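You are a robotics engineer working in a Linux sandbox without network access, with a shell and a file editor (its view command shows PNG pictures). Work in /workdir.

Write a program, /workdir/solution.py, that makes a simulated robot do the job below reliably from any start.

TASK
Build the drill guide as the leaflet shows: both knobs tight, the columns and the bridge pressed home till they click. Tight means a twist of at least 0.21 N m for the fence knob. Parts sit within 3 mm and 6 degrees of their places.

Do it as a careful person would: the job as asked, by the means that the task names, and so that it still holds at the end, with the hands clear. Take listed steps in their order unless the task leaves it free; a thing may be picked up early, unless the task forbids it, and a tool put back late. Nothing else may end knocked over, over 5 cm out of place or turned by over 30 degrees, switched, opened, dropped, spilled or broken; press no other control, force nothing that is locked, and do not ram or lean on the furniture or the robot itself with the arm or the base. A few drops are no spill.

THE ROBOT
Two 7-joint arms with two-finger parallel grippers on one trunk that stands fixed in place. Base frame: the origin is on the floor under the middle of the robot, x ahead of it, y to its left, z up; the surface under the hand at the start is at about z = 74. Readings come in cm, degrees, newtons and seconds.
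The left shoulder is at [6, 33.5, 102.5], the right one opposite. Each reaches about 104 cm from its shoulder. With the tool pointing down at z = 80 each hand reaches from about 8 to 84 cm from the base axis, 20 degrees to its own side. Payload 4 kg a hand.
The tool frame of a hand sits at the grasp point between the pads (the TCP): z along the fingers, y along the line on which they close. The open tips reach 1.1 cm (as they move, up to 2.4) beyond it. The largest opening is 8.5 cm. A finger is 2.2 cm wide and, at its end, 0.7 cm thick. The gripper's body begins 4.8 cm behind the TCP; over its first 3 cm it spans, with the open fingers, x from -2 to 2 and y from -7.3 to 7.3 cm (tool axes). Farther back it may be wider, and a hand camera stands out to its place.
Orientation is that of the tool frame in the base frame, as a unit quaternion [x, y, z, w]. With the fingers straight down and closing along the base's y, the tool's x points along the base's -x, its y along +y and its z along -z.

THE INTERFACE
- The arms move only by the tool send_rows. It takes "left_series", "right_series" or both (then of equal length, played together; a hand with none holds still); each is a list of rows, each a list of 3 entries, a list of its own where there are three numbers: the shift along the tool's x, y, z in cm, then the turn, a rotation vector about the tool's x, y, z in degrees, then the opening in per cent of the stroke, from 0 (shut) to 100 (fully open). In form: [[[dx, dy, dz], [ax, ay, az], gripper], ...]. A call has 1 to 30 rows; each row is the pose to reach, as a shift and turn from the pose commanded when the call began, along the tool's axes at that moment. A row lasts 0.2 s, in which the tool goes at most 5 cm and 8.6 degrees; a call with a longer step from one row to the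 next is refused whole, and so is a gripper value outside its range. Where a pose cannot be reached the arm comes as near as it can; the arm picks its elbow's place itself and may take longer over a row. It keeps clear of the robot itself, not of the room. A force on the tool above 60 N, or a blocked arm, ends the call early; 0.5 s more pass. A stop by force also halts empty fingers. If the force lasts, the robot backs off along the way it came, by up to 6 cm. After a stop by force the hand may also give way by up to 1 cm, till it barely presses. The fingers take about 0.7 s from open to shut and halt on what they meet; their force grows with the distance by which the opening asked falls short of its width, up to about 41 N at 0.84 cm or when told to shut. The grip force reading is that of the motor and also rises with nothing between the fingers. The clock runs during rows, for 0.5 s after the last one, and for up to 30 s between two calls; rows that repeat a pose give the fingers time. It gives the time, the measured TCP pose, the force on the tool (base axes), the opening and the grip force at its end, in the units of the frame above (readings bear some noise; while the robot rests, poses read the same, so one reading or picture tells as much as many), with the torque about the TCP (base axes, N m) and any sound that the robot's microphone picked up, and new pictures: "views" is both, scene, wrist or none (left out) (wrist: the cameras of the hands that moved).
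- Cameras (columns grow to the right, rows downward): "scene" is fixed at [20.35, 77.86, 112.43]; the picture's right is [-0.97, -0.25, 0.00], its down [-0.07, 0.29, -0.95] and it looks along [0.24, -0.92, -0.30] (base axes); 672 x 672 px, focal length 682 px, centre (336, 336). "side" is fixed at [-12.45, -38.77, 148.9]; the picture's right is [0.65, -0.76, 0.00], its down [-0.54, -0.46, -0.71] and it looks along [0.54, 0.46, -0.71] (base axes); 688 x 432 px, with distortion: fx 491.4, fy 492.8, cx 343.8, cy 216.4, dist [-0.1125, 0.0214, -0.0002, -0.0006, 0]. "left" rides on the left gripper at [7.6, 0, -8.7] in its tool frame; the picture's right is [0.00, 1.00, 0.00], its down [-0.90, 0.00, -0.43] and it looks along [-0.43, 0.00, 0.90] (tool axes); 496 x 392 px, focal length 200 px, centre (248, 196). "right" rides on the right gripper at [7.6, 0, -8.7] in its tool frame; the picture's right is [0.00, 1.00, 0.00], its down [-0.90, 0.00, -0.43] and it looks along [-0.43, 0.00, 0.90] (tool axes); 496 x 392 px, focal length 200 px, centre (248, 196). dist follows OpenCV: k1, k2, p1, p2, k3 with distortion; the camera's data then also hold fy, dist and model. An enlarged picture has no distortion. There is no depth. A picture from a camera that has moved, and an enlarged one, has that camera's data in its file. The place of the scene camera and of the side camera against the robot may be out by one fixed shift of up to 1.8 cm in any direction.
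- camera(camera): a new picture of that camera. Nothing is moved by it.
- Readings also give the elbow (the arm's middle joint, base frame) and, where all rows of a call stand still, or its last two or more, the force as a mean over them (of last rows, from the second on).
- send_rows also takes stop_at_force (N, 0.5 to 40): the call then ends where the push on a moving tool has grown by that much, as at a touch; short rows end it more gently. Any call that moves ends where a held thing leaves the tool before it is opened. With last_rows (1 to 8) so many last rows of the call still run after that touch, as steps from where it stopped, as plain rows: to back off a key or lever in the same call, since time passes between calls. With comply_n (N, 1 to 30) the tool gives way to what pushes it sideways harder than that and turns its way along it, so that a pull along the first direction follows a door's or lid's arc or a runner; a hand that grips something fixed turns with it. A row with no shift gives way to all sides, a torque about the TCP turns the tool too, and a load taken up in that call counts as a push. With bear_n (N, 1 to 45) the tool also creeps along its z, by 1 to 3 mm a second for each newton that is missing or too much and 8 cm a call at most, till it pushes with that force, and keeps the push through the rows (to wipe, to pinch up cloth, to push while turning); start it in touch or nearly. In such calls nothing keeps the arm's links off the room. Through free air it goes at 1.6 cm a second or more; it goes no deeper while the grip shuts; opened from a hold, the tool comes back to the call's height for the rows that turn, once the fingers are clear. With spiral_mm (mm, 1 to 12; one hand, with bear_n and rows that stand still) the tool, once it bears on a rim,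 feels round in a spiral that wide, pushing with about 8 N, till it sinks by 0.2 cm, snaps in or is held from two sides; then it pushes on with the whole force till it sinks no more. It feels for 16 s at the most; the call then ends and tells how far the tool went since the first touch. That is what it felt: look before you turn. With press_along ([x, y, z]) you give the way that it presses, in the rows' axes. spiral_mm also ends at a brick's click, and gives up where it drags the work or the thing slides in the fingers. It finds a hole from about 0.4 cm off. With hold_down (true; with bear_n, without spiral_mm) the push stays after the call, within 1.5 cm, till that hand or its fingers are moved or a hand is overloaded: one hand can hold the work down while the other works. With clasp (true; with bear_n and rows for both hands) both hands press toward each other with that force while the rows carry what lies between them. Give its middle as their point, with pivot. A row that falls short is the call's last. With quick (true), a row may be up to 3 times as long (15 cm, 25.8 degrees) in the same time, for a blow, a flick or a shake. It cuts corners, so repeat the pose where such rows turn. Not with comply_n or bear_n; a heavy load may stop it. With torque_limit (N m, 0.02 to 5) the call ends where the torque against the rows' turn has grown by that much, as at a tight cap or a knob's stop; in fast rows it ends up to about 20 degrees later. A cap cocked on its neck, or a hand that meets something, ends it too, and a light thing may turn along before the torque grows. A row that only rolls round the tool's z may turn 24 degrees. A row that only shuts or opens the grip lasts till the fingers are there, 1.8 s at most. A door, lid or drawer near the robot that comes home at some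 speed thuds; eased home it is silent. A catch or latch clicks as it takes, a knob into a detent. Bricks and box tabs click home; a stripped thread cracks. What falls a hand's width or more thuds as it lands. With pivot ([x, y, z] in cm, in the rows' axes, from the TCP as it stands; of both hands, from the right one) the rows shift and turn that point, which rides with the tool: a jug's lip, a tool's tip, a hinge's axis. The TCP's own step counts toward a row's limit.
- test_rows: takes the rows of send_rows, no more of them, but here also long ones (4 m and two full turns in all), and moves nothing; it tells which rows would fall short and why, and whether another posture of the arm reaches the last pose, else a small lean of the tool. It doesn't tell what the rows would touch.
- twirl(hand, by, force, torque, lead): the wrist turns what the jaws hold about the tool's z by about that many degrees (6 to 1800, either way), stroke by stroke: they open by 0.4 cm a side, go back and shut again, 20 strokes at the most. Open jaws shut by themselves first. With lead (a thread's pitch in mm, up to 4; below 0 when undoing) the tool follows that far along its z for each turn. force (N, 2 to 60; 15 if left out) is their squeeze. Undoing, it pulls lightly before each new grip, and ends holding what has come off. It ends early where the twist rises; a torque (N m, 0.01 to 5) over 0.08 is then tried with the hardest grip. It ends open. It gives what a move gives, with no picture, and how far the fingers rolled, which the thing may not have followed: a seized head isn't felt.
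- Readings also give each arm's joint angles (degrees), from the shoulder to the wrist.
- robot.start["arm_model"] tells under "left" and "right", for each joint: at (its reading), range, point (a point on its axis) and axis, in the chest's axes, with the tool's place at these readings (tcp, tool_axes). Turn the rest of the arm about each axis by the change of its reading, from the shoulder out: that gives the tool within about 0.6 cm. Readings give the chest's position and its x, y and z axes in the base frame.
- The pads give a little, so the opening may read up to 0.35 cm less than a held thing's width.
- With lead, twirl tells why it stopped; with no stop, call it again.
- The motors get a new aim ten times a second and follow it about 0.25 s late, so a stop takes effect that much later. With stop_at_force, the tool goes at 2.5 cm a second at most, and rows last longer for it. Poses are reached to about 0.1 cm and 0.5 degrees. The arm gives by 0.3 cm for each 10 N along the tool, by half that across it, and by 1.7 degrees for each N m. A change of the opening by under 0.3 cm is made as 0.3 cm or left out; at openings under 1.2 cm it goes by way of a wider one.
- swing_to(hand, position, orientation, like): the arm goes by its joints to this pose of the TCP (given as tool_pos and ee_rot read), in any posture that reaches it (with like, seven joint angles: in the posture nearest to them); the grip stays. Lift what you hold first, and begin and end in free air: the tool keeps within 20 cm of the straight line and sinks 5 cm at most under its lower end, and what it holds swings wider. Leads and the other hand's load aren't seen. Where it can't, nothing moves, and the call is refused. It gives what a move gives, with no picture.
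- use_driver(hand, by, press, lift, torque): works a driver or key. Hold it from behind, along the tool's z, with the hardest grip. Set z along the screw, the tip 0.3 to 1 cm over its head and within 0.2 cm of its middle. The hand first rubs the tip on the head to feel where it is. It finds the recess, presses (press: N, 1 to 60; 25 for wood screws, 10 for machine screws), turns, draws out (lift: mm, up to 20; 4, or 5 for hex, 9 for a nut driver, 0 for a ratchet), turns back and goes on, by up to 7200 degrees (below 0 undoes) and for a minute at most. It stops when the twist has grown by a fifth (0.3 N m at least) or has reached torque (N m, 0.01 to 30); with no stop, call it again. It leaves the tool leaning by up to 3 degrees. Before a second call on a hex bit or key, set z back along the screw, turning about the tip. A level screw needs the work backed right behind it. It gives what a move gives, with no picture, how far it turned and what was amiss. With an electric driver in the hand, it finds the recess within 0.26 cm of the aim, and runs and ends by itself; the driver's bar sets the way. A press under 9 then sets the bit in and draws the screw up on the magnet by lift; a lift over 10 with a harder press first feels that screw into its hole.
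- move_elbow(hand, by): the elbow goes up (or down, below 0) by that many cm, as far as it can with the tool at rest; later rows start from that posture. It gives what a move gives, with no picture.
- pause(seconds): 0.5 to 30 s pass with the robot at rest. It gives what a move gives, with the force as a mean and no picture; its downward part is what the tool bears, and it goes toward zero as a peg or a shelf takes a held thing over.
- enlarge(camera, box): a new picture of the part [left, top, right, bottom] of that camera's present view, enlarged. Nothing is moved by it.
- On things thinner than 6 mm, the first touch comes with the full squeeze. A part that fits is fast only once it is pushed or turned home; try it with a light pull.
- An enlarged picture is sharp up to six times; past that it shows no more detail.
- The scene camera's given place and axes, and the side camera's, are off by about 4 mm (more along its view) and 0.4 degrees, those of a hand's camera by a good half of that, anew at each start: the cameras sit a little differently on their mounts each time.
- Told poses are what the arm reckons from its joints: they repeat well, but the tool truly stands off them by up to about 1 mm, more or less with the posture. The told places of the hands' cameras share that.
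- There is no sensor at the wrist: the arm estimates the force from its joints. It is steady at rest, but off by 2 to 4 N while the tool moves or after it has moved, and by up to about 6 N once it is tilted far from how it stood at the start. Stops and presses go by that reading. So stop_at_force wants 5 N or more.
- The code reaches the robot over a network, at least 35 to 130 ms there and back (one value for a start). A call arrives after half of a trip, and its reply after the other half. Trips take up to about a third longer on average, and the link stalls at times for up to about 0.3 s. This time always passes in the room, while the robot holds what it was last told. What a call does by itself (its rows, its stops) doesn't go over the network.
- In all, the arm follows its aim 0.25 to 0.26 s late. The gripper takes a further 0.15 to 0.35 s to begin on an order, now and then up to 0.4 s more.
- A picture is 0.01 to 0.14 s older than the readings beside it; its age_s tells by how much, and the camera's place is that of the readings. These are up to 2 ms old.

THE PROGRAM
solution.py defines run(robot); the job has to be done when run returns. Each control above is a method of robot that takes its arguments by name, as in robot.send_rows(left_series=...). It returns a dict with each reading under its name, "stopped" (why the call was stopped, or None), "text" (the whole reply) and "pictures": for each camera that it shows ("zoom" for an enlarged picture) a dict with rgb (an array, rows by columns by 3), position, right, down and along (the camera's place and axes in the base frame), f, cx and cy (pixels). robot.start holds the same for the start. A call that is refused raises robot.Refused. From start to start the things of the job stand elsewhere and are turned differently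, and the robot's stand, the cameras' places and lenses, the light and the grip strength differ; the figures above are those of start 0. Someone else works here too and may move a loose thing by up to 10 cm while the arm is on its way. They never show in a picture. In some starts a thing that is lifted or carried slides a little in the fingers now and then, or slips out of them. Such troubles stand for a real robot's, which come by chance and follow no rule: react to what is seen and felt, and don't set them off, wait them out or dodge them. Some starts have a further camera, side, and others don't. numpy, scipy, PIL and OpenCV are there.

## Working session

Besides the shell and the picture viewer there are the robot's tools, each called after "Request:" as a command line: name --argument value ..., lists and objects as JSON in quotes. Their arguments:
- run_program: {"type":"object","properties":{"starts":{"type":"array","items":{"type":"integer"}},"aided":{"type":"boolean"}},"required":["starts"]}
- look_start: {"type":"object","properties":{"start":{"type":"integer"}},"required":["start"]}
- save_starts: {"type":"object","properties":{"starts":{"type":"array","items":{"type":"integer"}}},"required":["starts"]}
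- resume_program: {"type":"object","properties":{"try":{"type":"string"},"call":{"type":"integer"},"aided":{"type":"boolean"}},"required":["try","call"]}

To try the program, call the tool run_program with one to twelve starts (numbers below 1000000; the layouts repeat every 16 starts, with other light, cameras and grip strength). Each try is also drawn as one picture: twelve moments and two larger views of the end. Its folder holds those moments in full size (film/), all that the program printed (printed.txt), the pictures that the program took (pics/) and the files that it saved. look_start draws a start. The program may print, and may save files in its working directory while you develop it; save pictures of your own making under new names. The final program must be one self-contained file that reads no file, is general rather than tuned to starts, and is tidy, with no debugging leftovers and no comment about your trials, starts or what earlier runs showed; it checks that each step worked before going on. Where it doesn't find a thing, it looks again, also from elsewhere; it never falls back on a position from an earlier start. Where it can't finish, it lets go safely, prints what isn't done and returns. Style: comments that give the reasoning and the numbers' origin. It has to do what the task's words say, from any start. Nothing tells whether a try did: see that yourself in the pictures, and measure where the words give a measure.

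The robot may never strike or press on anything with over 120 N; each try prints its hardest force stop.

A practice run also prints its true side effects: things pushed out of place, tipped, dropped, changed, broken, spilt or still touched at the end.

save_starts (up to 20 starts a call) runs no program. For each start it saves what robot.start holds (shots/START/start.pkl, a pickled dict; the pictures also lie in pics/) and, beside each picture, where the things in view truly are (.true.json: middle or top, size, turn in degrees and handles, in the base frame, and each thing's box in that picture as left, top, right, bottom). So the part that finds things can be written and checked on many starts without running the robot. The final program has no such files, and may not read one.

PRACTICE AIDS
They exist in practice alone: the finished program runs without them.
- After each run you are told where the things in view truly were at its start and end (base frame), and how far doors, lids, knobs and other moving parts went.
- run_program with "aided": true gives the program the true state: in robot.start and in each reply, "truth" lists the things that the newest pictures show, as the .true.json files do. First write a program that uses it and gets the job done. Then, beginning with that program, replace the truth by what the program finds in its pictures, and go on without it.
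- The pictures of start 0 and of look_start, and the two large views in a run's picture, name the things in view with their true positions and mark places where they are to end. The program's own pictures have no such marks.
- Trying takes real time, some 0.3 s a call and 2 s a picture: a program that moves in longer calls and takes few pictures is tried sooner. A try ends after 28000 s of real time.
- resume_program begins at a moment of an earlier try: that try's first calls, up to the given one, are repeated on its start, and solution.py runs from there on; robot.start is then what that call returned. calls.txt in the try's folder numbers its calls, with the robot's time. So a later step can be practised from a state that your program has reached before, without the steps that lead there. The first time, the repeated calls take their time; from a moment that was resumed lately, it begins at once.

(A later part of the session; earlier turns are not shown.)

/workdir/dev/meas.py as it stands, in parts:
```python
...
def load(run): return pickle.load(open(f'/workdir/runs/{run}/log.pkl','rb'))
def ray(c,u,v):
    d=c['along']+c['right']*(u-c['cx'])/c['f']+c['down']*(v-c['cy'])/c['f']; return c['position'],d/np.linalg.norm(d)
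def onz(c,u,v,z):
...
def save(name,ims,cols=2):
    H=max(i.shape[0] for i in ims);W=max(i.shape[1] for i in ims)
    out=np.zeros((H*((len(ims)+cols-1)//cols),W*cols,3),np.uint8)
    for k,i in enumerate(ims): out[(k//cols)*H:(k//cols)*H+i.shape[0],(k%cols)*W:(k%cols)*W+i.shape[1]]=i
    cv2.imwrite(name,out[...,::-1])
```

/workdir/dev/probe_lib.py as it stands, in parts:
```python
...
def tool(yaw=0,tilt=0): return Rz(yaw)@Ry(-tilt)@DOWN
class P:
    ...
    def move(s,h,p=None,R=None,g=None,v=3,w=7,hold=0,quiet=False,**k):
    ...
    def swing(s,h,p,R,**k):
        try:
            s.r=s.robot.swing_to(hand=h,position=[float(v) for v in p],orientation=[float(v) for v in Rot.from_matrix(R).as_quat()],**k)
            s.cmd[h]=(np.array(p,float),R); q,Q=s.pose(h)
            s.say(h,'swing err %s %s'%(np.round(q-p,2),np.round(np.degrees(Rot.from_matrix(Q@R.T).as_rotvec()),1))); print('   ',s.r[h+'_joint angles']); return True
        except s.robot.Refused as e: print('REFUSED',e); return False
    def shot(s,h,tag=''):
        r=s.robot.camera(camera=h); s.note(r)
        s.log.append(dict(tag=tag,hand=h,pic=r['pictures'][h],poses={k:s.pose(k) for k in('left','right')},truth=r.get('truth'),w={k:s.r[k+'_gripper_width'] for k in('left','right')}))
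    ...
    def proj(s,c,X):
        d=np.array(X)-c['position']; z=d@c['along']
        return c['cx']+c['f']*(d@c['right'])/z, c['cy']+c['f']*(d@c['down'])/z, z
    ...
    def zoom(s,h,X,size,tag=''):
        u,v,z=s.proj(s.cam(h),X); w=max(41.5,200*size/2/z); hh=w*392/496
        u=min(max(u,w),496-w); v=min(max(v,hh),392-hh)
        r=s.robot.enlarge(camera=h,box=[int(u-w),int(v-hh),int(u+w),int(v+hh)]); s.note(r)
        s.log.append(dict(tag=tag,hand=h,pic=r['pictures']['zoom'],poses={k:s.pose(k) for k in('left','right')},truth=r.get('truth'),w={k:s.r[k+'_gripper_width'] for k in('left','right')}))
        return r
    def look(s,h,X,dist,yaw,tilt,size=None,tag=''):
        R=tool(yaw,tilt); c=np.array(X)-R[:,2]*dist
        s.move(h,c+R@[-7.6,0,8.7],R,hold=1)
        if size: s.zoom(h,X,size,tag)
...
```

Request:
run_program --starts '[13]'

```text
start 13: the program ran to its end; ended at 62 s after 39 calls; force stops 0; side effects: none; picture: runs/006_start13/film.png
truly, at the start (base frame, cm): drill bush middle [54.5, 11.4, 76.3], turned -71.0 degrees; edge fence middle [37.6, -3.0, 76.5], turned -90.0 degrees; spring seat middle [57.4, 17.6, 75.7], turned 30.0 degrees; return spring middle [53.5, 22.0, 78.2], turned -90.0 degrees; spring seat middle [63.5, -1.6, 75.7], turned 154.0 degrees; return spring middle [49.5, 15.9, 78.2], turned 175.0 degrees; guide carriage middle [63.8, -15.0, 80.6], turned -99.0 degrees; depth stop middle [42.9, -22.1, 78.2], turned -12.0 degrees; stop ring middle [41.5, 23.0, 75.8], turned 92.0 degrees; fence knob middle [34.0, -21.8, 76.2], turned 91.0 degrees; guide column middle [61.5, 22.0, 83.5], turned 90.0 degrees; fence knob middle [34.7, -12.7, 76.2], turned -114.0 degrees; guide column middle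 [61.5, 15.5, 83.5], turned 90.0 degrees; top bridge middle [48.8, -23.0, 76.0], turned -90.0 degrees; guide base middle [52.5, -3.0, 77.1], turned -90.0 degrees; guide parts board middle [49.0, -3.0, 78.0], turned -90.0 degrees
truly, at the end (base frame, cm): drill bush middle [54.5, 11.4, 76.3], turned -71.0 degrees; edge fence middle [37.6, -3.0, 76.5], turned -90.0 degrees; spring seat middle [57.4, 17.6, 75.7], turned 30.0 degrees; return spring middle [53.5, 22.0, 78.2], turned -90.0 degrees; spring seat middle [63.5, -1.6, 75.7], turned 154.0 degrees; return spring middle [49.5, 15.9, 78.2], turned 175.0 degrees; guide carriage middle [63.8, -15.0, 80.6], turned -99.0 degrees; depth stop middle [42.9, -22.1, 78.2], turned -12.0 degrees; stop ring middle [41.5, 23.0, 75.8], turned 92.0 degrees; fence knob middle [34.0, -21.8, 76.2], turned 91.0 degrees; guide column middle [61.5, 22.0, 83.5], turned 90.0 degrees; fence knob middle [34.7, -12.7, 76.2], turned -114.0 degrees; guide column middle [61.5, 15.5, 83.5], turned 90.0 degrees; top bridge middle [48.8, -23.0, 76.0], turned -90.0 degrees; earplug box middle [47.5, -41.5, 79.1], turned -98.0 degrees; chalk reel middle [59.5, -41.6, 79.4], turned -78.0 degrees
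 [0.4 0.3 0.3]
26.3 r [48, 60, -2, 23, 23, 117, 36] [50.35, 3.32, 99.65] F [0.5, 0.9, 2.0] M [0.07, -0.11, -0.03] w 8.53 0.0 err [-2.15 -0.82 -0.8 ] [ 5.9 -5.6 -8.7] right hand out of reach, approached as far as the arm can: row 15 (row 15: joint 6 at its end (1 is at the shoulder); short by 1.0 cm and 5.0 degrees)
29.3 r [-23, 33, -27, 95, -18, 55, 100] [52.5, -21.31, 93.35] F [3.4, -1.9, -1.6] M [0.32, 0.46, 0.21] w 8.53 0.0 err [ 0.   -0.08 -0.03] [ 0.3 -0.2 -0.1]
32.9 r [10, 19, -2, 73, 0, 87, -13] [49.99, -23.09, 109.95] F [2.9, -2.0, -1.3] M [0.43, 0.37, -0.06] w 8.53 0.0 err [-0.01 -0.09 -0.05] [ 0.3 -0.1 -0.2]
34.5 r [17, 31, -3, 63, 1, 84, -20] [56.28, -15.04, 104.24] F [1.4, -1.8, 0.0] M [0.39, 0.1, 0.0] w 8.53 0.0 err [ 0.08 -0.04 -0.06] [ 0.2  0.1 -0. ]
36.8 r [12, 12, -3, 105, 0, 62, -16] [41.23, -23.06, 98.03] F [2.0, -0.7, -0.7] M [0.22, 0.32, -0.05] w 8.53 0.0 err [ 0.03 -0.06 -0.07] [ 0.3  0.1 -0.1]
38.5 r [19, 2, -8, 102, 0, 74, -27] [34.44, -18.06, 105.3] F [3.7, -1.1, -0.5] M [0.35, 0.55, -0.08] w 8.53 0.3 err [ 0.04 -0.06  0.  ] [ 0.3  0.  -0. ]
40.6 r [0, 10, 5, 84, -1, 84, 4] [45.06, -35.15, 109.85] F [1.3, 1.3, -0.5] M [-0.16, 0.22, -0.04] w 8.53 0.1 err [ 0.06 -0.15 -0.15] [ 0.3  0.2 -0.1]
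44.2 l [24, 34, -13, 63, 7, 82, 53] [52.49, 4.56, 102.3] F [0.6, 0.4, -0.7] M [0.21, -0.07, 0.02] w 8.53 0.0 err [-0.01 -0.04  0.  ] [0.  0.2 0. ]
47.8 l [45, 31, 4, 67, -2, 80, -40] [44.91, -3.04, 102.35] F [1.1, -0.2, 1.1] M [0.39, 0.07, 0.1] w 8.53 0.0 err [ 0.01 -0.04  0.05] [0. 0. 0.]
51.3 l [48, 51, 22, 31, -17, 98, -127] [52.5, -10.66, 102.33] F [0.9, 1.1, 0.6] M [0.01, -0.08, 0.14] w 8.53 0.1 err [ 0.   -0.06  0.03] [ 0.2 -0.  -0.2]
53.8 l [33, 63, 8, 5, -21, 118, -89] [55.11, -7.24, 102.45] F [-0.9, 0.9, 0.9] M [0.14, -0.43, 0.02] w 8.53 0.0 err [-3.46 -4.24 -0.26] [ 13.1 -13.3  49.2] left hand out of reach, approached as far as the arm can: row 7 (row 7: joint 6 at its end (1 is at the shoulder); short by 0.6 cm and 6.0 degrees)
57.1 l [84, 19, 16, 111, 33, 43, -92] [33.23, -3.08, 95.14] F [0.5, 0.7, 0.2] M [0.17, 0.06, 0.07] w 8.53 0.1 err [-0.04 -0.08  0.03] [-0.3 -0.  -0.1]
60.4 l [29, 18, 28, 71, -8, 91, -2] [49.93, 24.99, 112.07] F [0.2, -0.1, -0.5] M [0.18, -0.3, 0.01] w 8.53 0.1 err [-0.07 -0.01  0.07] [-0.  -0.1 -0.1]
61.9 l [38, 23, 25, 72, -9, 86, -14] [49.89, 14.98, 107.98] F [0.9, 0.4, 3.7] M [0.18, 0.19, 0.19] w 8.53 0.1 err [-0.11 -0.02 -0.02] [ 0.3 -0.   0. ]
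REFUSED it found no way there; nothing moved
59.80234932899475
```

```bash
cd /workdir; cat > dev/kin.py <<'E'
import numpy as np
def unit(v): return v/np.maximum(np.linalg.norm(v,axis=-1,keepdims=True),1e-9)
def turn_about(a,b,axis): return np.degrees(np.arctan2((np.cross(a,b)*axis).sum(-1),(a*b).sum(-1)))
def joints_for(side,p,R,swivel,flip=1):
    S=np.array([6,33.5*side,102.5]); a,b=42.1,31.45
    z=R[...,2]; W=p-30.95*z; d=np.linalg.norm(W-S,axis=-1)[...,None]; e=(W-S)/d
    up=unit([0,0,1.]-e*e[...,2:]); out=np.cross([0,0,1.],e); out=unit(out)*side
    al=(a*a-b*b+d*d)/(2*d); h=np.sqrt(np.maximum(a*a-al*al,1e-3))
    sw=np.radians(swivel)
    E=S+e*al+h*(up*np.cos(sw)+out*np.sin(sw))
    u=unit(E-S); f=unit(W-E); n=unit(np.cross(u,f)); m=unit(np.cross(f,z))*flip
    k=unit(np.cross([0,0,1.],u))
    j1=-np.degrees(np.arctan2(u[...,1],u[...,0]))*side
    j2=np.degrees(np.arccos(u[...,2]))
    j3=turn_about(k,n,u)*-side
    j4=turn_about(u,f,n); j5=turn_about(n,m,f)*side; j6=turn_about(f,z,m); j7=turn_about(m,-R[...,1],z)*side
    return np.stack([j1,j2,j3,j4,j5,j6,j7],-1),E
if __name__=='__main__':
    from probe_lib import *
    for side,p,R,j in [(1,[48.61,24.35,103.81],tool(),[-4.1,19.7,-21.9,85.5,7.4,76.3,161.7]),(-1,[49.82,-21.92,102.13],tool(),[-22.5,33,-61.7,84,29.2,80.2,139.8]),
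      (-1,[56.28,-15.04,104.24],tool(180),[17,31,-3,63,1,84,-20]),(1,[33.23,-3.08,95.14],tool(180,-30),[84,19,16,111,33,43,-92]),(-1,[65.99,-11.91,103.04],tool(0,55),[25.2,23.6,-8.1,106.9,93.5,28.2,68.8])]:
        best=min(((np.abs(joints_for(side,np.array(p),R,sw)[0][:2]-j[:2]).sum(),sw) for sw in range(-60,60)))
        print(best[1],np.round(joints_for(side,np.array(p),R,best[1])[0]),j)
E
cd dev; python3 kin.py; head -12 ../runs/006_start13/printed.txt | cut -c1-200
```

```text
9 [ -4.  19.  23.  86.   7.  76. 161.] [-4.1, 19.7, -21.9, 85.5, 7.4, 76.3, 161.7]
36 [-24.  33.  65.  85.  30.  81. 138.] [-22.5, 33, -61.7, 84, 29.2, 80.2, 139.8]
4 [ 17.  32.   6.  64.   3.  85. -23.] [17, 31, -3, 63, 1, 84, -20]
-6 [ 84.  20. -16. 110.  33.  44. -93.] [84, 19, 16, 111, 33, 43, -92]
4 [ 25.  24.   9. 107.  93.  29.  69.] [25.2, 23.6, -8.1, 106.9, 93.5, 28.2, 68.8]
3.2 l [-16, 7, -2, 84, 0, 87, 104] [41.98, 41.99, 112.06] F [-1.0, -1.7, 0.4] M [0.48, -0.33, 0.06] w 8.53 0.0 err [-0.02 -0.01  0.06] [-0.2 -0.1  0.1]
5.1 r [17, 50, -35, 43, 26, 92, 138] [60.04, -3.0, 100.24] F [1.4, -2.0, -0.7] M [0.46, 0.15, 0.05] w 8.53 0.1 err [-0.06  0.   -0.06] [-0.2  0.  -0.3]
8.7 r [14, 31, -19, 73, 10, 76, 56] [52.46, -10.64, 100.23] F [2.0, -1.5, 1.0] M [0.41, 0.15, 0.03] w 8.53 0.0 err [-0.04 -0.04 -0.07] [ 0.1 -0.1 -0.2]
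12.2 r [37, 26, 0, 79, 0, 73, -37] [44.9, -3.01, 100.24] F [3.1, -1.6, 0.8] M [0.43, 0.34, -0.01] w 8.53 0.1 err [ 0.   -0.01 -0.06] [ 0.2  0.1 -0.2]
15.7 r [46, 43, 19, 51, -13, 87, -121] [52.46, 4.57, 100.26] F [2.6, -1.9, -0.3] M [0.34, 0.22, 0.02] w 8.53 0.1 err [-0.04 -0.03 -0.04] [-0.2  0.1 -0. ]
19.0 r [23, 62, -19, 16, 1, 117, -64] [55.89, -0.61, 100.7] F [1.6, -0.2, -0.3] M [0.18, 0.19, -0.09] w 8.53 0.1 err [-1.68  2.39 -0.28] [ -7.6  -7.9 -28.2] right hand out of reach, approached as far 
22.1 r [61, 15, -6, 121, 47, 40, -102] [34.2, -3.06, 93.43] F [2.1, -0.1, -0.8] M [0.07, 0.19, -0.03] w 8.53 0.0 err [-0.07 -0.06  0.05] [0.4 0.3 0.3]
26.3 r [48, 60, -2, 23, 23, 117, 36] [50.35, 3.32, 99.65] F [0.5, 0.9, 2.0] M [0.07, -0.11, -0.03] w 8.53 0.0 err [-2.15 -0.82 -0.8 ] [ 5.9 -5.6 -8.7] right hand out of reach, approached as far as the
29.3 r [-23, 33, -27, 95, -18, 55, 100] [52.5, -21.31, 93.35] F [3.4, -1.9, -1.6] M [0.32, 0.46, 0.21] w 8.53 0.0 err [ 0.   -0.08 -0.03] [ 0.3 -0.2 -0.1]
32.9 r [10, 19, -2, 73, 0, 87, -13] [49.99, -23.09, 109.95] F [2.9, -2.0, -1.3] M [0.43, 0.37, -0.06] w 8.53 0.0 err [-0.01 -0.09 -0.05] [ 0.3 -0.1 -0.2]
34.5 r [17, 31, -3, 63, 1, 84, -20] [56.28, -15.04, 104.24] F [1.4, -1.8, 0.0] M [0.39, 0.1, 0.0] w 8.53 0.0 err [ 0.08 -0.04 -0.06] [ 0.2  0.1 -0. ]
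36.8 r [12, 12, -3, 105, 0, 62, -16] [41.23, -23.06, 98.03] F [2.0, -0.7, -0.7] M [0.22, 0.32, -0.05] w 8.53 0.0 err [ 0.03 -0.06 -0.07] [ 0.3  0.1 -0.1]
```

```bash
cd /workdir/dev; cat > a_geom.py <<'E'
import itertools

import cv2
import numpy as np
from scipy import ndimage
from scipy.spatial.transform import Rotation

UP = np.array([0.0, 0.0, 1.0])


# ---------------------------------------------------------------------------
# Poses (4 x 4 matrices; cm and degrees throughout)
# ---------------------------------------------------------------------------

def norm(v):
    return np.linalg.norm(v, axis=-1)


def unit(v):
    v = np.asarray(v, float)
    return v / np.maximum(norm(v), 1e-9)[..., None]


def rot(vector):
    return Rotation.from_rotvec(np.radians(vector)).as_matrix()


def rotvec(R):
    return np.degrees(Rotation.from_matrix(R).as_rotvec())


def rot_z(angle):
    return rot(np.multiply.outer(angle, UP))


def rot_between(a, b):
    """The shortest turn that takes direction a to direction b."""
    axis = np.cross(a, b)
    angle = np.degrees(np.arctan2(norm(axis), np.dot(a, b)))
    if norm(axis) < 1e-6:
        axis = np.cross(a, [0.6, 0.48, 0.64])
    return rot(unit(axis) * angle)


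def angle_about(a, b, axis):
    return np.degrees(np.arctan2((np.cross(a, b) * axis).sum(-1), (a * b).sum(-1)))


def wrap(angle):
    return (angle + 180.0) % 360.0 - 180.0


def pose(p=(0, 0, 0), R=np.eye(3)):
    p, R = np.asarray(p, float), np.asarray(R, float)
    T = np.zeros(np.broadcast_shapes(p.shape[:-1], R.shape[:-2]) + (4, 4))
    T[..., :3, :3], T[..., :3, 3], T[..., 3, 3] = R, p, 1.0
    return T


def inv(T):
    return np.linalg.inv(T)


def apply(T, points):
    """Points (n, 3) in the frame T, or in each of a stack of frames."""
    points = np.asarray(points, float)
    if T.ndim == 2:
        return points @ T[:3, :3].T + T[:3, 3]
    return points @ np.swapaxes(T[..., :3, :3], -1, -2) + T[..., None, :3, 3]


def shifted(T, shift):
    T = T.copy()
    T[..., :3, 3] += shift
    return T


def tilt_of(T):
    return np.degrees(np.arccos(np.clip(T[..., 2, 2], -1, 1)))


def yaw_of(T):
    return np.degrees(np.arctan2(T[1, 0], T[0, 0]))


# ---------------------------------------------------------------------------
# Shapes: one description serves for pictures, for hiding and for clearance
# ---------------------------------------------------------------------------

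class Prism:
    """An upright prism on a rounded rectangle; a cylinder is the fully rounded case."""

    def __init__(self, x, y, half_x, half_y, z0, z1, radius=0.0, turn=0.0, chamfer=0.0, paint=True):
        self.centre = np.array([x, y], float)
        self.core = np.array([half_x, half_y], float) - radius
        self.z0, self.z1, self.radius, self.chamfer = z0, z1, radius, chamfer
        self.axes = rot_z(turn)[:2, :2]
        self.paint = paint  # whether it has the colour that the shape is known by

    def across(self, points):
        """Signed distance from the side wall."""
        q = np.abs((points[..., :2] - self.centre) @ self.axes) - self.core
        a, b = q[..., 0], q[..., 1]
        return np.hypot(np.maximum(a, 0), np.maximum(b, 0)) + np.minimum(np.maximum(a, b), 0) - self.radius

    def along(self, points):
        return np.maximum(self.z0 - points[..., 2], points[..., 2] - self.z1)

    def outline(self, step):
        """Points round the wall, and their outward normals."""
        points, normals = [], []
        corners = self.core * np.array([[1, 1], [-1, 1], [-1, -1], [1, -1]])
        arc = max(2, int(np.ceil(self.radius * np.pi / 2 / step)))
        for k in range(4):
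            angles = (k + np.append((np.arange(arc) + 0.5) / arc, 1)) * np.pi / 2
            ways = np.stack([np.cos(angles), np.sin(angles)], -1)
            if self.radius > 0:
                points += list(corners[k] + self.radius * ways[:-1])
                normals += list(ways[:-1])
            side = corners[(k + 1) % 4] - corners[k]
            count = int(round(norm(side) / step))
            for i in range(count):
                points.append(corners[k] + side * (i + 0.5) / count + self.radius * ways[-1])
                normals.append(ways[-1])
        flat = np.zeros((len(points), 1))
        return (np.hstack([np.array(points) @ self.axes.T + self.centre, flat]),
                np.hstack([np.array(normals) @ self.axes.T, flat]))


def disc(diameter, z0, z1, x=0.0, y=0.0, **more):
    return Prism(x, y, diameter / 2, diameter / 2, z0, z1, diameter / 2, **more)


def box(x0, x1, y0, y1, z0, z1, radius=0.0, **more):
    return Prism((x0 + x1) / 2, (y0 + y1) / 2, abs(x1 - x0) / 2, abs(y1 - y0) / 2, z0, z1, radius, **more)


def bar(a, b, width, z0, z1):
    """A strip with round ends from a to b."""
    a, b = np.array(a, float), np.array(b, float)
    turn = np.degrees(np.arctan2(*(b - a)[::-1]))
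    return Prism(*(a + b) / 2, norm(b - a) / 2 + width / 2, width / 2, z0, z1, width / 2, turn)


class Shape:
    """A union of prisms less some bores."""

    def __init__(self, solids, bores=(), step=0.25):
        self.solids, self.bores, self.step = list(solids), list(bores), step
        self._creases = self._skin = None

    def distance(self, points, hollow=True):
        """Signed distance of points from the surface."""
        nearest = np.full(points.shape[:-1], np.inf)
        for s in self.solids:
            a, b = s.across(points), s.along(points)
            d = np.hypot(np.maximum(a, 0), np.maximum(b, 0)) + np.minimum(np.maximum(a, b), 0)
            nearest = np.minimum(nearest, np.maximum(d, (a + b + s.chamfer) * 0.707) if s.chamfer else d)
        for s in self.bores if hollow else ():
            a, b = s.across(points), s.along(points)
            mouth = np.clip(s.chamfer + b, 0, s.chamfer)
            nearest = np.maximum(nearest, -np.maximum(a - mouth, b - 0.1))
        return nearest

    def creases(self):
        """Points on the sharp edges, with the way that each edge runs."""
        if self._creases is None:
            points, ways = [], []
            for sign, prisms in ((1, self.solids), (-1, self.bores)):
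                for s in prisms:
                    p, n = s.outline(self.step)
                    rims = [(s.z0, s.chamfer), (s.z1, s.chamfer)]
                    if s.chamfer:
                        rims += [(s.z0 + s.chamfer, 0), (s.z1 - s.chamfer, 0)]
                    for z, inset in rims:
                        q = p - sign * inset * n + z * UP
                        # Round a true edge, the solid fills more or less than half of a small circle.
                        ring = [np.cos(t) * n + np.sin(t) * UP for t in (np.arange(16) + 0.5) * np.pi / 8]
                        filled = sum((self.distance(q + 0.03 * r) < 0).astype(int) for r in ring)
                        keep = (filled > 0) & (filled < 16) & (np.abs(filled - 8) > 1)
                        points.append(q[keep])
                        ways.append(np.cross(UP, n)[keep])
            self._creases = np.vstack(points), np.vstack(ways)
        return self._creases

    def flanks(self, eye):
        """Points on the lines where the side walls turn away from an eye."""
        points = [np.zeros((0, 3))]
        for s in self.solids:
            if not hasattr(s, "rim"):
                s.rim = s.outline(0.06 if s.radius else 0.1)[0]
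            rays = s.rim[:, :2] - eye[:2]
            ahead = s.centre - eye[:2]
            if s.across(eye) > 0.5:
                bearing = np.arctan2(rays @ [-ahead[1], ahead[0]], rays @ ahead)
                count = max(1, int((s.z1 - s.z0 - 2 * s.chamfer) / self.step))
                heights = s.z0 + s.chamfer + (np.arange(count) + 0.5) / count * (s.z1 - s.z0 - 2 * s.chamfer)
                points += [s.rim[k] + np.outer(heights, UP) for k in (bearing.argmin(), bearing.argmax())]
        return np.vstack(points)

    def skin(self):
        """Points all over the surface, some 3 mm apart, their normals and whether they are painted."""
        if self._skin is None:
            points, normals, painted = [], [], []
            step = max(0.3, self.step)
            for s in self.solids:
                p, n = s.outline(step)
                count = max(2, int(round((s.z1 - s.z0) / step)))
                walls = [(p + (s.z0 + (i + 0.5) / count * (s.z1 - s.z0)) * UP, n) for i in range(count)]
                xs, ys = (np.arange(p[:, k].min() + step / 3, p[:, k].max(), step) for k in (0, 1))
                grid = np.array([(x, y, 0.0) for x in xs for y in ys]).reshape(-1, 3)
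                faces = [(grid + z * UP, np.tile(sign * UP, (len(grid), 1))) for z, sign in ((s.z0, -1), (s.z1, 1))]
                for q, m in walls + faces:
                    keep = (self.distance(q + 0.1 * m) > 0.05) & (self.distance(q - 0.1 * m) < 0)
                    points.append(q[keep])
                    normals.append(m[keep])
                    painted.append(np.full(keep.sum(), s.paint))
            self._skin = np.vstack(points), np.vstack(normals), np.concatenate(painted)
        return self._skin
E
cat > c_fit.py <<'E'


# ---------------------------------------------------------------------------
# Pictures, and fitting a shape's edges to them
# ---------------------------------------------------------------------------

class View:
    """A picture with its camera; `mount` is the correction to the camera's told pose."""

    def __init__(self, picture, mount=np.eye(4), screens=()):
        self.rgb = np.asarray(picture["rgb"])
        axes = np.stack([picture["right"], picture["down"], picture["along"]], 1)
        u, _, vt = np.linalg.svd(axes)
        self.told = pose(picture["position"], u @ vt)
        self.f, self.middle = picture["f"], np.array([picture["cx"], picture["cy"]]) - 0.5
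        self.screens = list(screens)  # (shape, pose) of the own fingers, which hide what is behind them
        self.remount(mount)
        # The root evens out contrast between black and bright parts.
        self.tone = cv2.GaussianBlur(np.sqrt(self.rgb.astype(np.float32) + 8), (0, 0), 0.9)

    def remount(self, mount):
        self.frame = self.told @ mount
        self.eye = self.frame[:3, 3]

    def project(self, points):
        q = (points - self.eye) @ self.frame[:3, :3]
        return self.middle + self.f * q[..., :2] / np.maximum(q[..., 2:], 0.5)

    def rays(self, pixels):
        q = (np.asarray(pixels, float) - self.middle) / self.f
        return np.concatenate([q, np.ones_like(q[..., :1])], -1) @ self.frame[:3, :3].T

    def on_level(self, pixels, z):
        rays = self.rays(pixels)
        return self.eye + rays * (z - self.eye[2]) / np.minimum(rays[..., 2:], -1e-3)

    def inside(self, pixels, margin=2):
        return ((pixels > margin) & (pixels < np.array(self.rgb.shape[1::-1]) - 1 - margin)).all(-1)

    def scale(self, point):
        """Pixels per cm at a point."""
        return self.f / max((point - self.eye) @ self.frame[:3, 2], 0.5)

    def hidden(self, points, bodies, margin=0.0, first=0.1):
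        """Which points lie behind one of the bodies: steps along each ray by the free distance."""
        ways = unit(self.eye - points)
        ends = norm(self.eye - points) - 2.5
        out = np.zeros(len(points), bool)
        for shape, T in bodies:
            p, w = apply(inv(T), points), ways @ T[:3, :3]
            gone = np.full(len(points), first)
            live = np.flatnonzero(~out)
            for _ in range(40):
                if not len(live):
                    break
                d = shape.distance(p[live] + w[live] * gone[live, None]) - margin
                out[live[d < 0]] = True
                gone[live] += np.maximum(d, 0.06 + 0.08 * gone[live])
                live = live[(d >= 0) & (gone[live] < ends[live])]
        return out


def sample(image, pixels):
    """The image at pixels (..., n, 2), interpolated."""
    flat = pixels.reshape(-1, pixels.shape[-2], 2).astype(np.float32)
    parts = [cv2.remap(image, flat[i:i + 30000], None, cv2.INTER_LINEAR, borderMode=cv2.BORDER_REPLICATE)
             for i in range(0, len(flat), 30000)]
    return np.concatenate(parts).reshape(pixels.shape[:-1] + image.shape[2:])


def seen_edges(shape, T, view, others=()):
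    """The shape's edge points that the view can show, in the shape's frame, with their directions."""
    flanks = shape.flanks(apply(inv(T), view.eye))
    points, ways = shape.creases()
    points, ways = np.vstack([points, flanks]), np.vstack([ways, np.tile(UP, (len(flanks), 1))])
    world = apply(T, points)
    keep = view.inside(view.project(world), 4) & (shape.distance(points) > -0.03)
    keep[keep] = ~view.hidden(world[keep], [(shape, T)], -0.015)
    keep[keep] = ~view.hidden(world[keep], view.screens + list(others), 0.08, 0.25)
    return points[keep], ways[keep]


def edge_matches(view, points, ways, reach):
    """Looks across each edge, `reach` cm either way. Gives the pixel found, the normal and a weight."""
    pixels = view.project(points)
    along = unit(view.project(points + 0.02 * ways) - pixels)
    normals = np.stack([-along[:, 1], along[:, 0]], -1)
    span = max(reach * view.scale(points.mean(0)), 2.0)
    step = max(0.6, span / 14)
    offsets = np.arange(-int(span / step) - 2, int(span / step) + 3) * step
    line = pixels[:, None] + offsets[:, None] * normals[:, None]
    # Averaging along the edge quiets the grain and edges that cross it.
    tones = sum(sample(view.tone, line + k * along[:, None]) for k in (-2.0, 0.0, 2.0)) / 3
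    slope = norm(tones[:, 2:] - tones[:, :-2]) / min(2 * step, 2.4)
    a, b, c = slope[:, :-2], slope[:, 1:-1], slope[:, 2:]
    offsets = offsets[2:-2]
    strength = b / (b + 0.35)
    merit = np.where((b >= a) & (b > c), strength * np.exp(-(offsets / span) ** 2), 0)
    best = merit.argmax(1)
    rows = np.arange(len(points))
    a, b, c = a[rows, best], b[rows, best], c[rows, best]
    found = offsets[best] + step * np.clip(0.5 * (a - c) / np.minimum(a - 2 * b + c, -1e-6), -0.5, 0.5)
    weight = np.where((merit[rows, best] > 0) & (b > 0.07), strength[rows, best], 0)
    return pixels + found[:, None] * normals, normals, weight


def nudged(T, step):
    """T moved by step[:3] and turned about its origin by step[3:]."""
    return pose(T[:3, 3] + step[:3], rot(step[3:]) @ T[:3, :3])


def fit_pose(shape, T, views, slack, others=(), reaches=(0.5, 0.3, 0.2, 0.12, 0.08, 0.06), axes=np.eye(3)):
    """Moves T till the shape's edges lie on those in the views.

    slack: how far T may be out, in cm along and degrees about the three `axes`.
    Gives the pose and the share of the edges that the pictures bear out.
    """
    start, support = T, 0.0
    basis = np.kron(np.eye(2), axes)
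    stiffness = basis @ np.diag(1 / np.maximum(slack, 1e-4) ** 2) @ basis.T
    for round_, reach in enumerate(reaches):
        if round_ % 2 == 0:
            edges = [seen_edges(shape, T, view, others) for view in views]
        matches = [(view, p) + edge_matches(view, apply(T, p), w @ T[:3, :3].T, reach)
                   for view, (p, w) in zip(views, edges) if len(p) > 5]
        if not matches:
            return start, 0.0
        for _ in range(3):
            H = stiffness.copy()
            g = stiffness @ np.append(start[:3, 3] - T[:3, 3], rotvec(start[:3, :3] @ T[:3, :3].T))
            borne = total = 0.0
            for view, p, found, normals, weight in matches:
                world = apply(T, p)
                q = (world - view.eye) @ view.frame[:3, :3]
                miss = ((found - view.project(world)) * normals).sum(1) * q[:, 2] / view.f
                pull = np.column_stack([normals, -(normals * q[:, :2]).sum(1) / q[:, 2]]) @ view.frame[:3, :3].T
                J = np.hstack([pull, np.radians(np.cross(world - T[:3, 3], pull))])
                near = max(0.035, 0.8 / view.scale(T[:3, 3]))
                # Neighbouring points err together, so each counts as good to 1 mm only.
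                w = weight / (1 + (miss / max(0.4 * reach, near)) ** 2) ** 2 / 0.1 ** 2
                H += J.T @ (J * w[:, None])
                g += J.T @ (w * miss)
                borne += (weight * np.exp(-0.5 * (miss / near) ** 2)).sum()
                total += len(p)
            T = nudged(T, np.linalg.solve(H, g))
            support = borne / total
    return T, support
E
cat > b_parts.py <<'E'

BASE = Shape([box(-6, 6, -8.5, 8.5, 0, 1.0, 1.4)] + [disc(3.2, 1.0, 3.6, 1.5, y) for y in (-5.5, 5.5)]
             + [disc(0.58, 1.0, 3.8, -4.4, y) for y in (-3.5, 3.5)],
             [disc(2.1, 0, 1.0, 1.5, 0)] + [disc(1.46, 0, 3.6, 1.5, y, chamfer=0.12) for y in (-5.5, 5.5)], step=0.3)
E
cat > dv.py <<'E'
import pickle,sys,json,glob,time
for _f in ('a_geom','b_parts','c_fit'): exec(open(f'/workdir/dev/{_f}.py').read())
from meas import load,save,plane
def draw(view,items,scale=1,crop=None,gamma=.75):
    im=cv2.resize((255*(view.rgb/255.)**gamma).astype(np.uint8),None,fx=scale,fy=scale,interpolation=cv2.INTER_CUBIC)
    for shape,T,*col in items:
        p,w=seen_edges(shape,T,view)
        for q in (view.project(apply(T,p))+.5)*scale-.5: cv2.circle(im,(int(q[0]*8),int(q[1]*8)),6,col[0] if col else (255,0,255),-1,cv2.LINE_AA,3)
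    return im
E
cat > t_cal.py <<'E'
from dv import *
from scipy.optimize import least_squares
L=load('006_start13')
def mk(d):
    zt,zb,zs,bx,by,sx,sy,db,dh,di,ds,cr=d
    return Shape([box(-6, 6, -8.5, 8.5, 0, zt, cr)] + [disc(db, zt, zb, bx, y) for y in (-by, by)]
             + [disc(ds, zt, zs, sx, y) for y in (-sy, sy)],
             [disc(dh, 0, zt, bx, 0)] + [disc(di, 0, zb, bx, y, chamfer=0.12) for y in (-by, by)], step=0.3)
for hand in('right','left'):
    V=[View(l['pic']) for l in L if l['tag']=='cal' and l['hand']==hand]
    T=pose([52.5,-3,75.2]); M=np.eye(4)
    d=np.array([1,3.6,3.8,1.5,5.5,-4.4,3.5,3.2,2.1,1.46,.58,1.4])
    for reach in (.6,.4,.25,.15,.1,.07,.06):
        S=mk(d); ms=[]
        for v in V:
            p,w=seen_edges(S,T,v); ms.append((v,p,w)+edge_matches(v,apply(T,p),w@T[:3,:3].T,reach))
        def res(x):
            out=[]
            for v,p,w,f,n,wt in ms:
                v.remount(M@pose(x[:3],rot(x[3:6])))
                X=apply(nudged(T,x[6:]),p); out.append(((f-v.project(X))*n).sum(1)/v.scale(T[:3,3])*np.sqrt(wt))
            return np.concatenate(out)
        r=least_squares(res,np.zeros(12),loss='cauchy',f_scale=reach/4); res(r.x)
        M=M@pose(r.x[:3],rot(r.x[3:6])); T=nudged(T,r.x[6:])
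        print(hand,reach,M[:3,3].round(3),rotvec(M[:3,:3]).round(2),T[:3,3].round(3),rotvec(T[:3,:3]).round(2),np.median(abs(r.fun)).round(4))
    for v in V:
        T2,s=fit_pose(S,T,[v],[1,1,1,.01,.01,2],reaches=(.15,.1,.06)); print('  ',(T2[:3,3]-T[:3,3]).round(3),round(yaw_of(T2)-yaw_of(T),2),round(s,2))
    pickle.dump(M,open(f'M13{hand}.pkl','wb'))
    if hand=='right': save('../m1.png',[draw(V[i],[(S,T)],1.6) for i in (0,4,5,6)])
E
time python3 t_cal.py
```

```text
right 0.6 [ 0.002 -0.153  0.115] [-0.61 -0.33  0.15] [52.47  -2.997 75.329] [-0.19  0.3  -0.12] 0.0454
right 0.4 [-0.11   0.083  0.254] [-0.18 -0.16  0.2 ] [52.466 -2.992 75.351] [-0.1   0.11 -0.07] 0.025
right 0.25 [-0.141  0.137  0.298] [-0.07 -0.09  0.18] [52.464 -2.993 75.35 ] [-0.06  0.03 -0.01] 0.0224
right 0.15 [-0.164  0.163  0.322] [-0.01 -0.02  0.13] [52.462 -2.993 75.348] [-0.07 -0.03  0.07] 0.02
right 0.1 [-0.173  0.187  0.342] [0.04 0.01 0.1 ] [52.461 -2.993 75.343] [-0.09 -0.12  0.11] 0.0179
right 0.07 [-0.17   0.206  0.352] [0.08 0.01 0.08] [52.461 -2.993 75.341] [-0.1  -0.16  0.12] 0.0178
right 0.06 [-0.164  0.216  0.356] [0.1  0.   0.07] [52.461 -2.993 75.34 ] [-0.1  -0.17  0.13] 0.0179
   [ 0.003  0.012 -0.035] -0.0 0.62
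   [-0.005 -0.001 -0.022] -0.02 0.61
   [-0.003 -0.012 -0.02 ] 0.02 0.6
   [ 0.021 -0.023 -0.018] -0.01 0.59
   [-0.004 -0.005 -0.002] 0.06 0.61
   [-0.033  0.006  0.035] -0.0 0.59
   [0.01  0.005 0.016] 0.04 0.54
   [-0.018  0.007  0.036] -0.01 0.57
left 0.6 [-0.054  0.013 -0.227] [-0.43 -0.09  0.33] [52.54  -2.968 75.38 ] [-0.04 -0.14 -0.24] 0.0341
left 0.4 [-0.055  0.226 -0.14 ] [-0.08 -0.02  0.16] [52.538 -2.965 75.419] [-0.05 -0.13 -0.07] 0.0214
left 0.25 [-0.031  0.257 -0.112] [-0.01  0.04 -0.06] [52.537 -2.966 75.421] [-0.04 -0.15  0.18] 0.0197
left 0.15 [-0.06   0.31  -0.091] [ 0.08  0.09 -0.06] [52.535 -2.964 75.424] [-0.05 -0.29  0.21] 0.0179
left 0.1 [-0.078  0.327 -0.09 ] [ 0.1   0.13 -0.07] [52.534 -2.964 75.426] [-0.07 -0.37  0.22] 0.0159
left 0.07 [-0.09   0.329 -0.098] [ 0.1   0.16 -0.09] [52.533 -2.965 75.428] [-0.09 -0.4   0.25] 0.0155
left 0.06 [-0.097  0.329 -0.101] [ 0.1   0.17 -0.09] [52.533 -2.965 75.429] [-0.11 -0.4   0.25] 0.0153
   [ 0.002 -0.01   0.001] -0.03 0.61
   [-0.005 -0.001 -0.003] -0.01 0.61
   [ 0.003  0.011 -0.018] -0.04 0.62
   [ 0.01  -0.011  0.026] 0.06 0.64
   [-0.021  0.017  0.036] -0.01 0.6
real	0m3.036s
user	0m4.645s
sys	0m0.180s
```

View /workdir/m1.png

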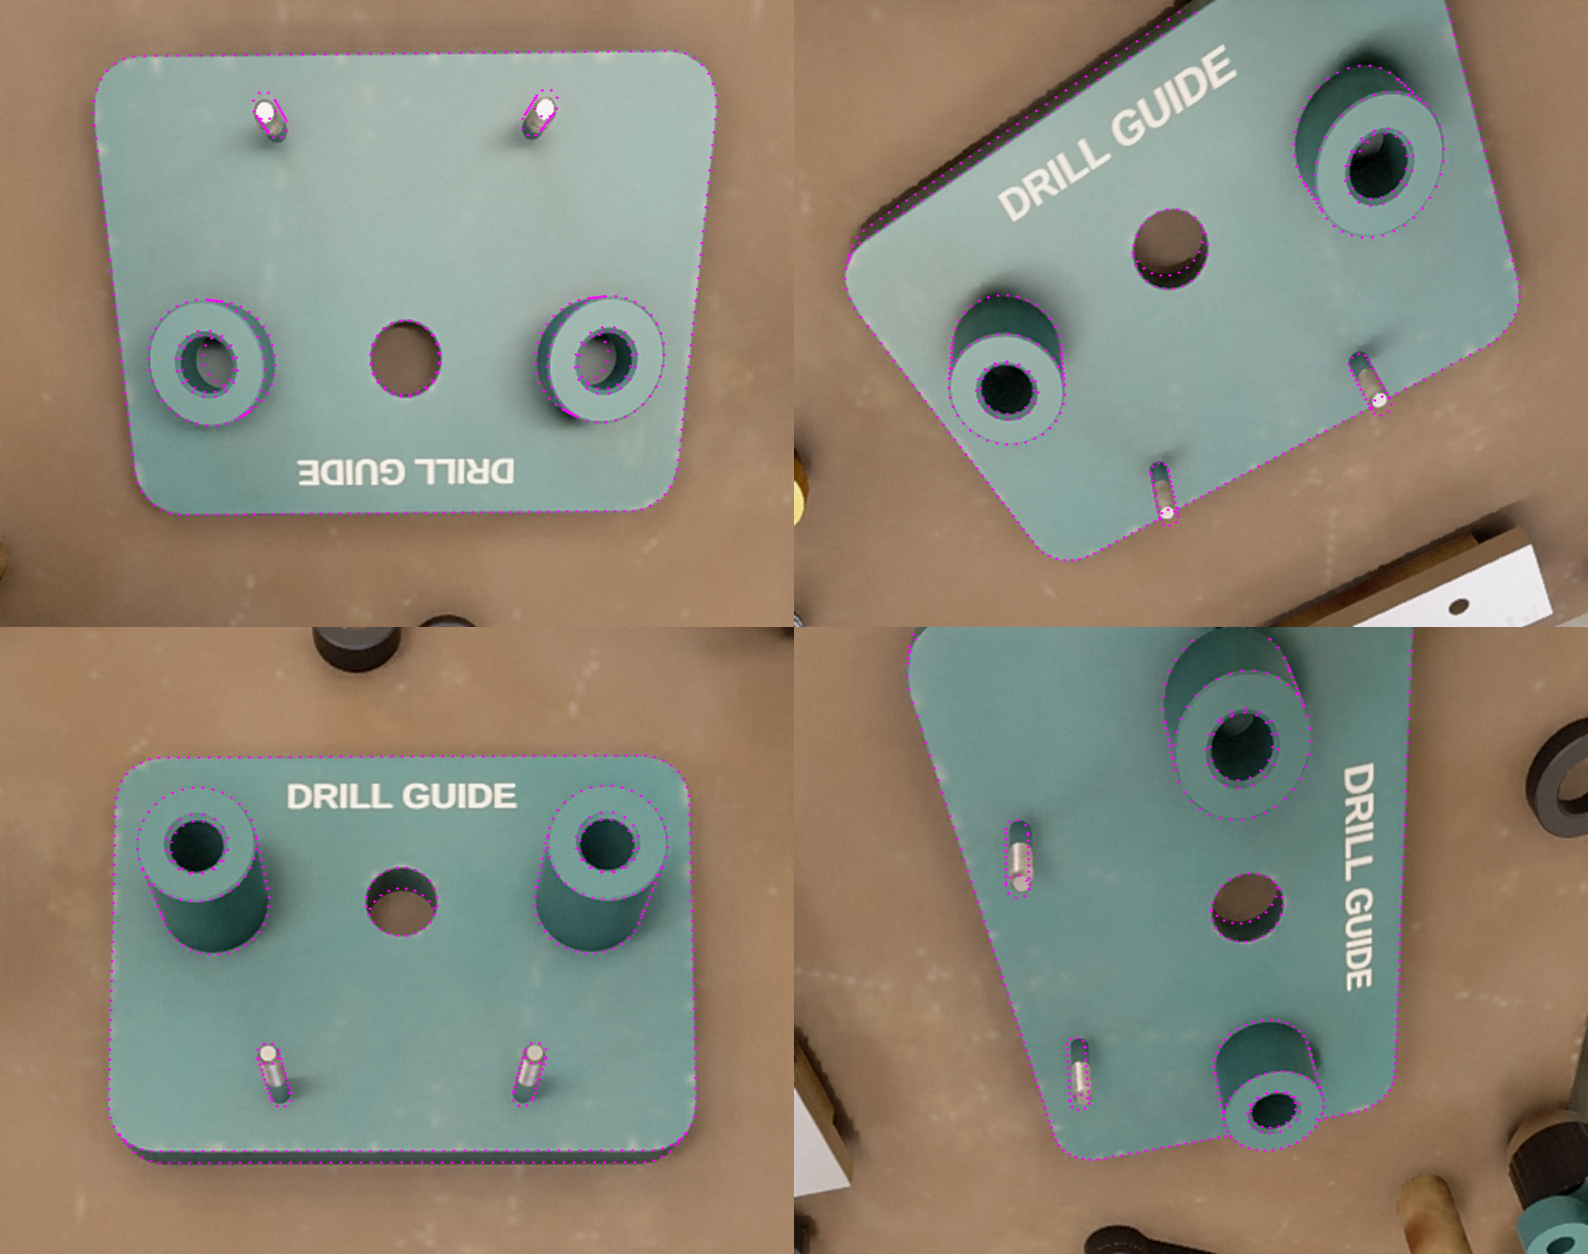

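```bash
cd /workdir; sed -i 's/j3=turn_about(k,n,u)\*-side/j3=turn_about(k,n,u)*side/' dev/kin.py
sed -n '1,/^if __name__/p' dev/kin.py | head -n -1 > dev/kin_body.py
cat dev/probe_lib.py dev/kin_body.py - > solution.py <<'E'
def run(robot):
    s=P(robot)
    def sw(h,p,R):
        side=1 if h=='left' else -1
        c=[joints_for(side,np.array(p,float),R,w,f)[0] for w in(0,20,40) for f in(1,-1)]
        j=min(c,key=lambda j:np.max(np.abs(j)/[175,126,175,145,175,117,175]))
        print('like',np.round(j))
        return s.swing(h,p,R,like=[float(x) for x in j])
    B=np.array([52.5,-3,77])
    s.move('right',[45,-30,112],tool(-90))
    s.move('left',[50,20,112],tool(90)); s.move('left',[50,20,108],tool(180))
    R=np.array([[0,0,1.],[1,0,0],[0,1,0]]).T
    if sw('right',[50,-10,110],R):
        for g in (100,35,0):
            s.move('left',g=g,hold=4); s.zoom('right',[50,20,117],36,'gripside')
        s.move('left',R=tool(90),g=100,hold=4)
        s.zoom('right',[50,20,118],36,'gripfront')
        for g in (100,60,35,0):
            s.move('left',g=g,hold=4); s.zoom('right',[50,20,111],20,'gripfront')
        s.shot('right','grip')
        s.move('left',R=tool(180),g=100,hold=4);s.move('left',R=tool(260),g=100,hold=4)
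        s.zoom('right',[50,20,118],36,'gripback')
    sw('right',[40,-35,112],tool(-180))
    s.move('left',[45,30,112],tool(180))
    for X,sz in [([63.8,-15,80.6],18),([37.6,-3,76.5],14),([34.3,-17,76.2],12),([42.9,-22,78],12),([48.8,-23,76],16),([54,14,77],12)]:
        c=robot.start['pictures']['scene']; u,v,z=s.proj(c,X); w=max(56,c['f']*sz/2/z)
        r=robot.enlarge(camera='scene',box=[int(u-w),int(v-w),int(u+w),int(v+w)])
        s.log.append(dict(tag='scene',pic=r['pictures']['zoom']))
    s.look('left',[45,24,76],40,180,0); s.shot('left','over')
    s.zoom('left',[55,24,78],40,'over')
    s.look('right',[45,-20,76],40,-180,0); s.shot('right','over')
    s.zoom('right',[48,-18,76],40,'over')
    s.move('right',[60,-20,108],tool(-180)); s.shot('right','over')
    s.save()
E
```

```text
(no output)
```

Request:
run_program --starts '[13]'

```text
start 13: the program ran to its end; ended at 66 s after 40 calls; force stops 0; side effects: none; picture: runs/007_start13/film.png
truly, at the start (base frame, cm): drill bush middle [54.5, 11.4, 76.3], turned -71.0 degrees; edge fence middle [37.6, -3.0, 76.5], turned -90.0 degrees; spring seat middle [57.4, 17.6, 75.7], turned 30.0 degrees; return spring middle [53.5, 22.0, 78.2], turned -90.0 degrees; spring seat middle [63.5, -1.6, 75.7], turned 154.0 degrees; return spring middle [49.5, 15.9, 78.2], turned 175.0 degrees; guide carriage middle [63.8, -15.0, 80.6], turned -99.0 degrees; depth stop middle [42.9, -22.1, 78.2], turned -12.0 degrees; stop ring middle [41.5, 23.0, 75.8], turned 92.0 degrees; fence knob middle [34.0, -21.8, 76.2], turned 91.0 degrees; guide column middle [61.5, 22.0, 83.5], turned 90.0 degrees; fence knob middle [34.7, -12.7, 76.2], turned -114.0 degrees; guide column middle [61.5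, 15.5, 83.5], turned 90.0 degrees; top bridge middle [48.8, -23.0, 76.0], turned -90.0 degrees; guide base middle [52.5, -3.0, 77.1], turned -90.0 degrees; guide parts board middle [49.0, -3.0, 78.0], turned -90.0 degrees
truly, at the end (base frame, cm): drill bush middle [54.5, 11.4, 76.3], turned -71.0 degrees; edge fence middle [37.6, -3.0, 76.5], turned -90.0 degrees; spring seat middle [57.4, 17.6, 75.7], turned 30.0 degrees; return spring middle [53.5, 22.0, 78.2], turned -90.0 degrees; spring seat middle [63.5, -1.6, 75.7], turned 154.0 degrees; return spring middle [49.5, 15.9, 78.2], turned 175.0 degrees; guide carriage middle [63.8, -15.0, 80.6], turned -99.0 degrees; depth stop middle [42.9, -22.1, 78.2], turned -12.0 degrees; stop ring middle [41.5, 23.0, 75.8], turned 92.0 degrees; fence knob middle [34.0, -21.8, 76.2], turned 91.0 degrees; guide column middle [61.5, 22.0, 83.5], turned 90.0 degrees; fence knob middle [34.7, -12.7, 76.2], turned -114.0 degrees; guide column middle [61.5, 15.5, 83.5], turned 90.0 degrees; top bridge middle [48.8, -23.0, 76.0], turned -90.0 degrees; chalk reel middle [59.5, -41.6, 79.4], turned -78.0 degrees; guide base middle [52.5, -3.0, 77.1], turned -90.0 degrees
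.04, -9.97, 110.02] F [4.1, -1.2, -0.6] M [0.14, -0.03, 0.39] w 8.53 0.0 swing err [0.04 0.03 0.02] [-0.2 -0.1 -0.2]
    [-29.6, 42.4, -29.3, 104.7, 107.5, -78.8, -39.5]
20.6 l [21, 20, 7, 75, -2, 84, -14] [50.02, 20.0, 108.02] F [-1.3, -0.7, 2.6] M [0.31, -0.3, 0.13] w 8.53 0.0 err [0.02 0.   0.02] [0.  0.1 0.1]
23.1 l [21, 20, 7, 75, -2, 84, -14] [50.02, 20.01, 108.02] F [-1.4, -0.6, 2.5] M [0.29, -0.3, 0.13] w 2.96 0.1 err [0.02 0.01 0.02] [0.  0.1 0.2]
25.2 l [21, 20, 7, 75, -2, 84, -14] [50.02, 20.01, 108.02] F [-1.4, -0.6, 2.5] M [0.29, -0.3, 0.14] w 0.0 24.8 err [0.02 0.01 0.02] [0.  0.1 0.2]
29.3 l [9, 20, -10, 74, 3, 84, 70] [49.94, 19.97, 108.06] F [1.0, 0.6, 1.6] M [-0.02, -0.17, 0.03] w 8.53 0.0 err [-0.06 -0.03  0.06] [ 0.2 -0.1  0.1]
31.0 l [9, 20, -10, 75, 3, 84, 70] [49.94, 19.97, 108.05] F [1.0, 0.7, 1.6] M [-0.04, -0.18, 0.04] w 8.53 0.1 err [-0.06 -0.03  0.05] [ 0.2 -0.1  0.1]
33.3 l [9, 20, -10, 75, 3, 84, 70] [49.94, 19.97, 108.05] F [0.9, 0.5, 1.5] M [-0.02, -0.19, 0.03] w 5.12 0.0 err [-0.06 -0.03  0.05] [ 0.2 -0.1  0.1]
35.5 l [9, 20, -10, 75, 3, 84, 70] [49.94, 19.97, 108.05] F [0.9, 0.6, 1.6] M [-0.02, -0.19, 0.04] w 3.04 0.1 err [-0.06 -0.03  0.05] [ 0.2 -0.1  0.1]
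38.0 l [9, 20, -10, 75, 3, 84, 70] [49.94, 19.97, 108.05] F [1.0, 0.5, 1.6] M [-0.02, -0.18, 0.05] w 0.0 23.5 err [-0.06 -0.03  0.05] [ 0.2 -0.1  0.1]
42.2 l [21, 20, 7, 75, -2, 84, -13] [49.97, 20.01, 108.04] F [1.3, -0.1, 0.1] M [0.16, 0.27, 0.21] w 8.53 0.0 err [-0.03  0.01  0.04] [0. 0. 0.]
46.0 l [31, 20, 22, 75, -7, 85, -89] [49.96, 20.01, 108.06] F [0.3, 0.5, -1.6] M [0.12, -0.16, 0.05] w 8.53 0.1 err [-0.04  0.01  0.06] [-0.2  0.   0. ]
like [-3.  4. -0. 89.  0. 87.  3.]
55.9 r [-9, 3, -6, 89, 0, 87, 3] [39.98, -35.04, 111.93] F [1.3, -2.5, -1.5] M [0.52, 0.07, -0.08] w 8.53 0.1 swing err [-0.02 -0.04 -0.07] [-0.2 -0.2 -0. ]
    [-9.8, 3.7, -6.8, 89.2, 0.6, 87.0, 3.0]
58.9 l [13, 10, 12, 81, -2, 88, -1] [45.01, 29.98, 111.99] F [1.4, 1.1, -0.2] M [0.09, -0.01, 0.04] w 8.53 0.1 err [ 0.01 -0.02 -0.01] [-0.1  0.2  0. ]
61.2 l [21, 2, 6, 99, 0, 78, -15] [37.34, 24.01, 107.36] F [1.8, 1.3, -0.6] M [0.04, 0.45, 0.13] w 8.53 0.0 err [-0.06  0.01  0.06] [-0.1  0.   0. ]
63.5 r [5, 5, -18, 96, 1, 78, -24] [37.35, -19.92, 107.24] F [2.2, -1.6, 0.0] M [0.3, 0.27, -0.04] w 8.53 0.0 err [-0.05  0.08 -0.06] [-0.2 -0.1 -0. ]
65.9 r [7, 36, -13, 50, 7, 94, -18] [60.02, -19.95, 107.99] F [1.8, -1.1, 0.3] M [0.11, 0.12, 0.03] w 8.53 0.0 err [ 0.02  0.05 -0.01] [-0.   0.2 -0. ]
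```

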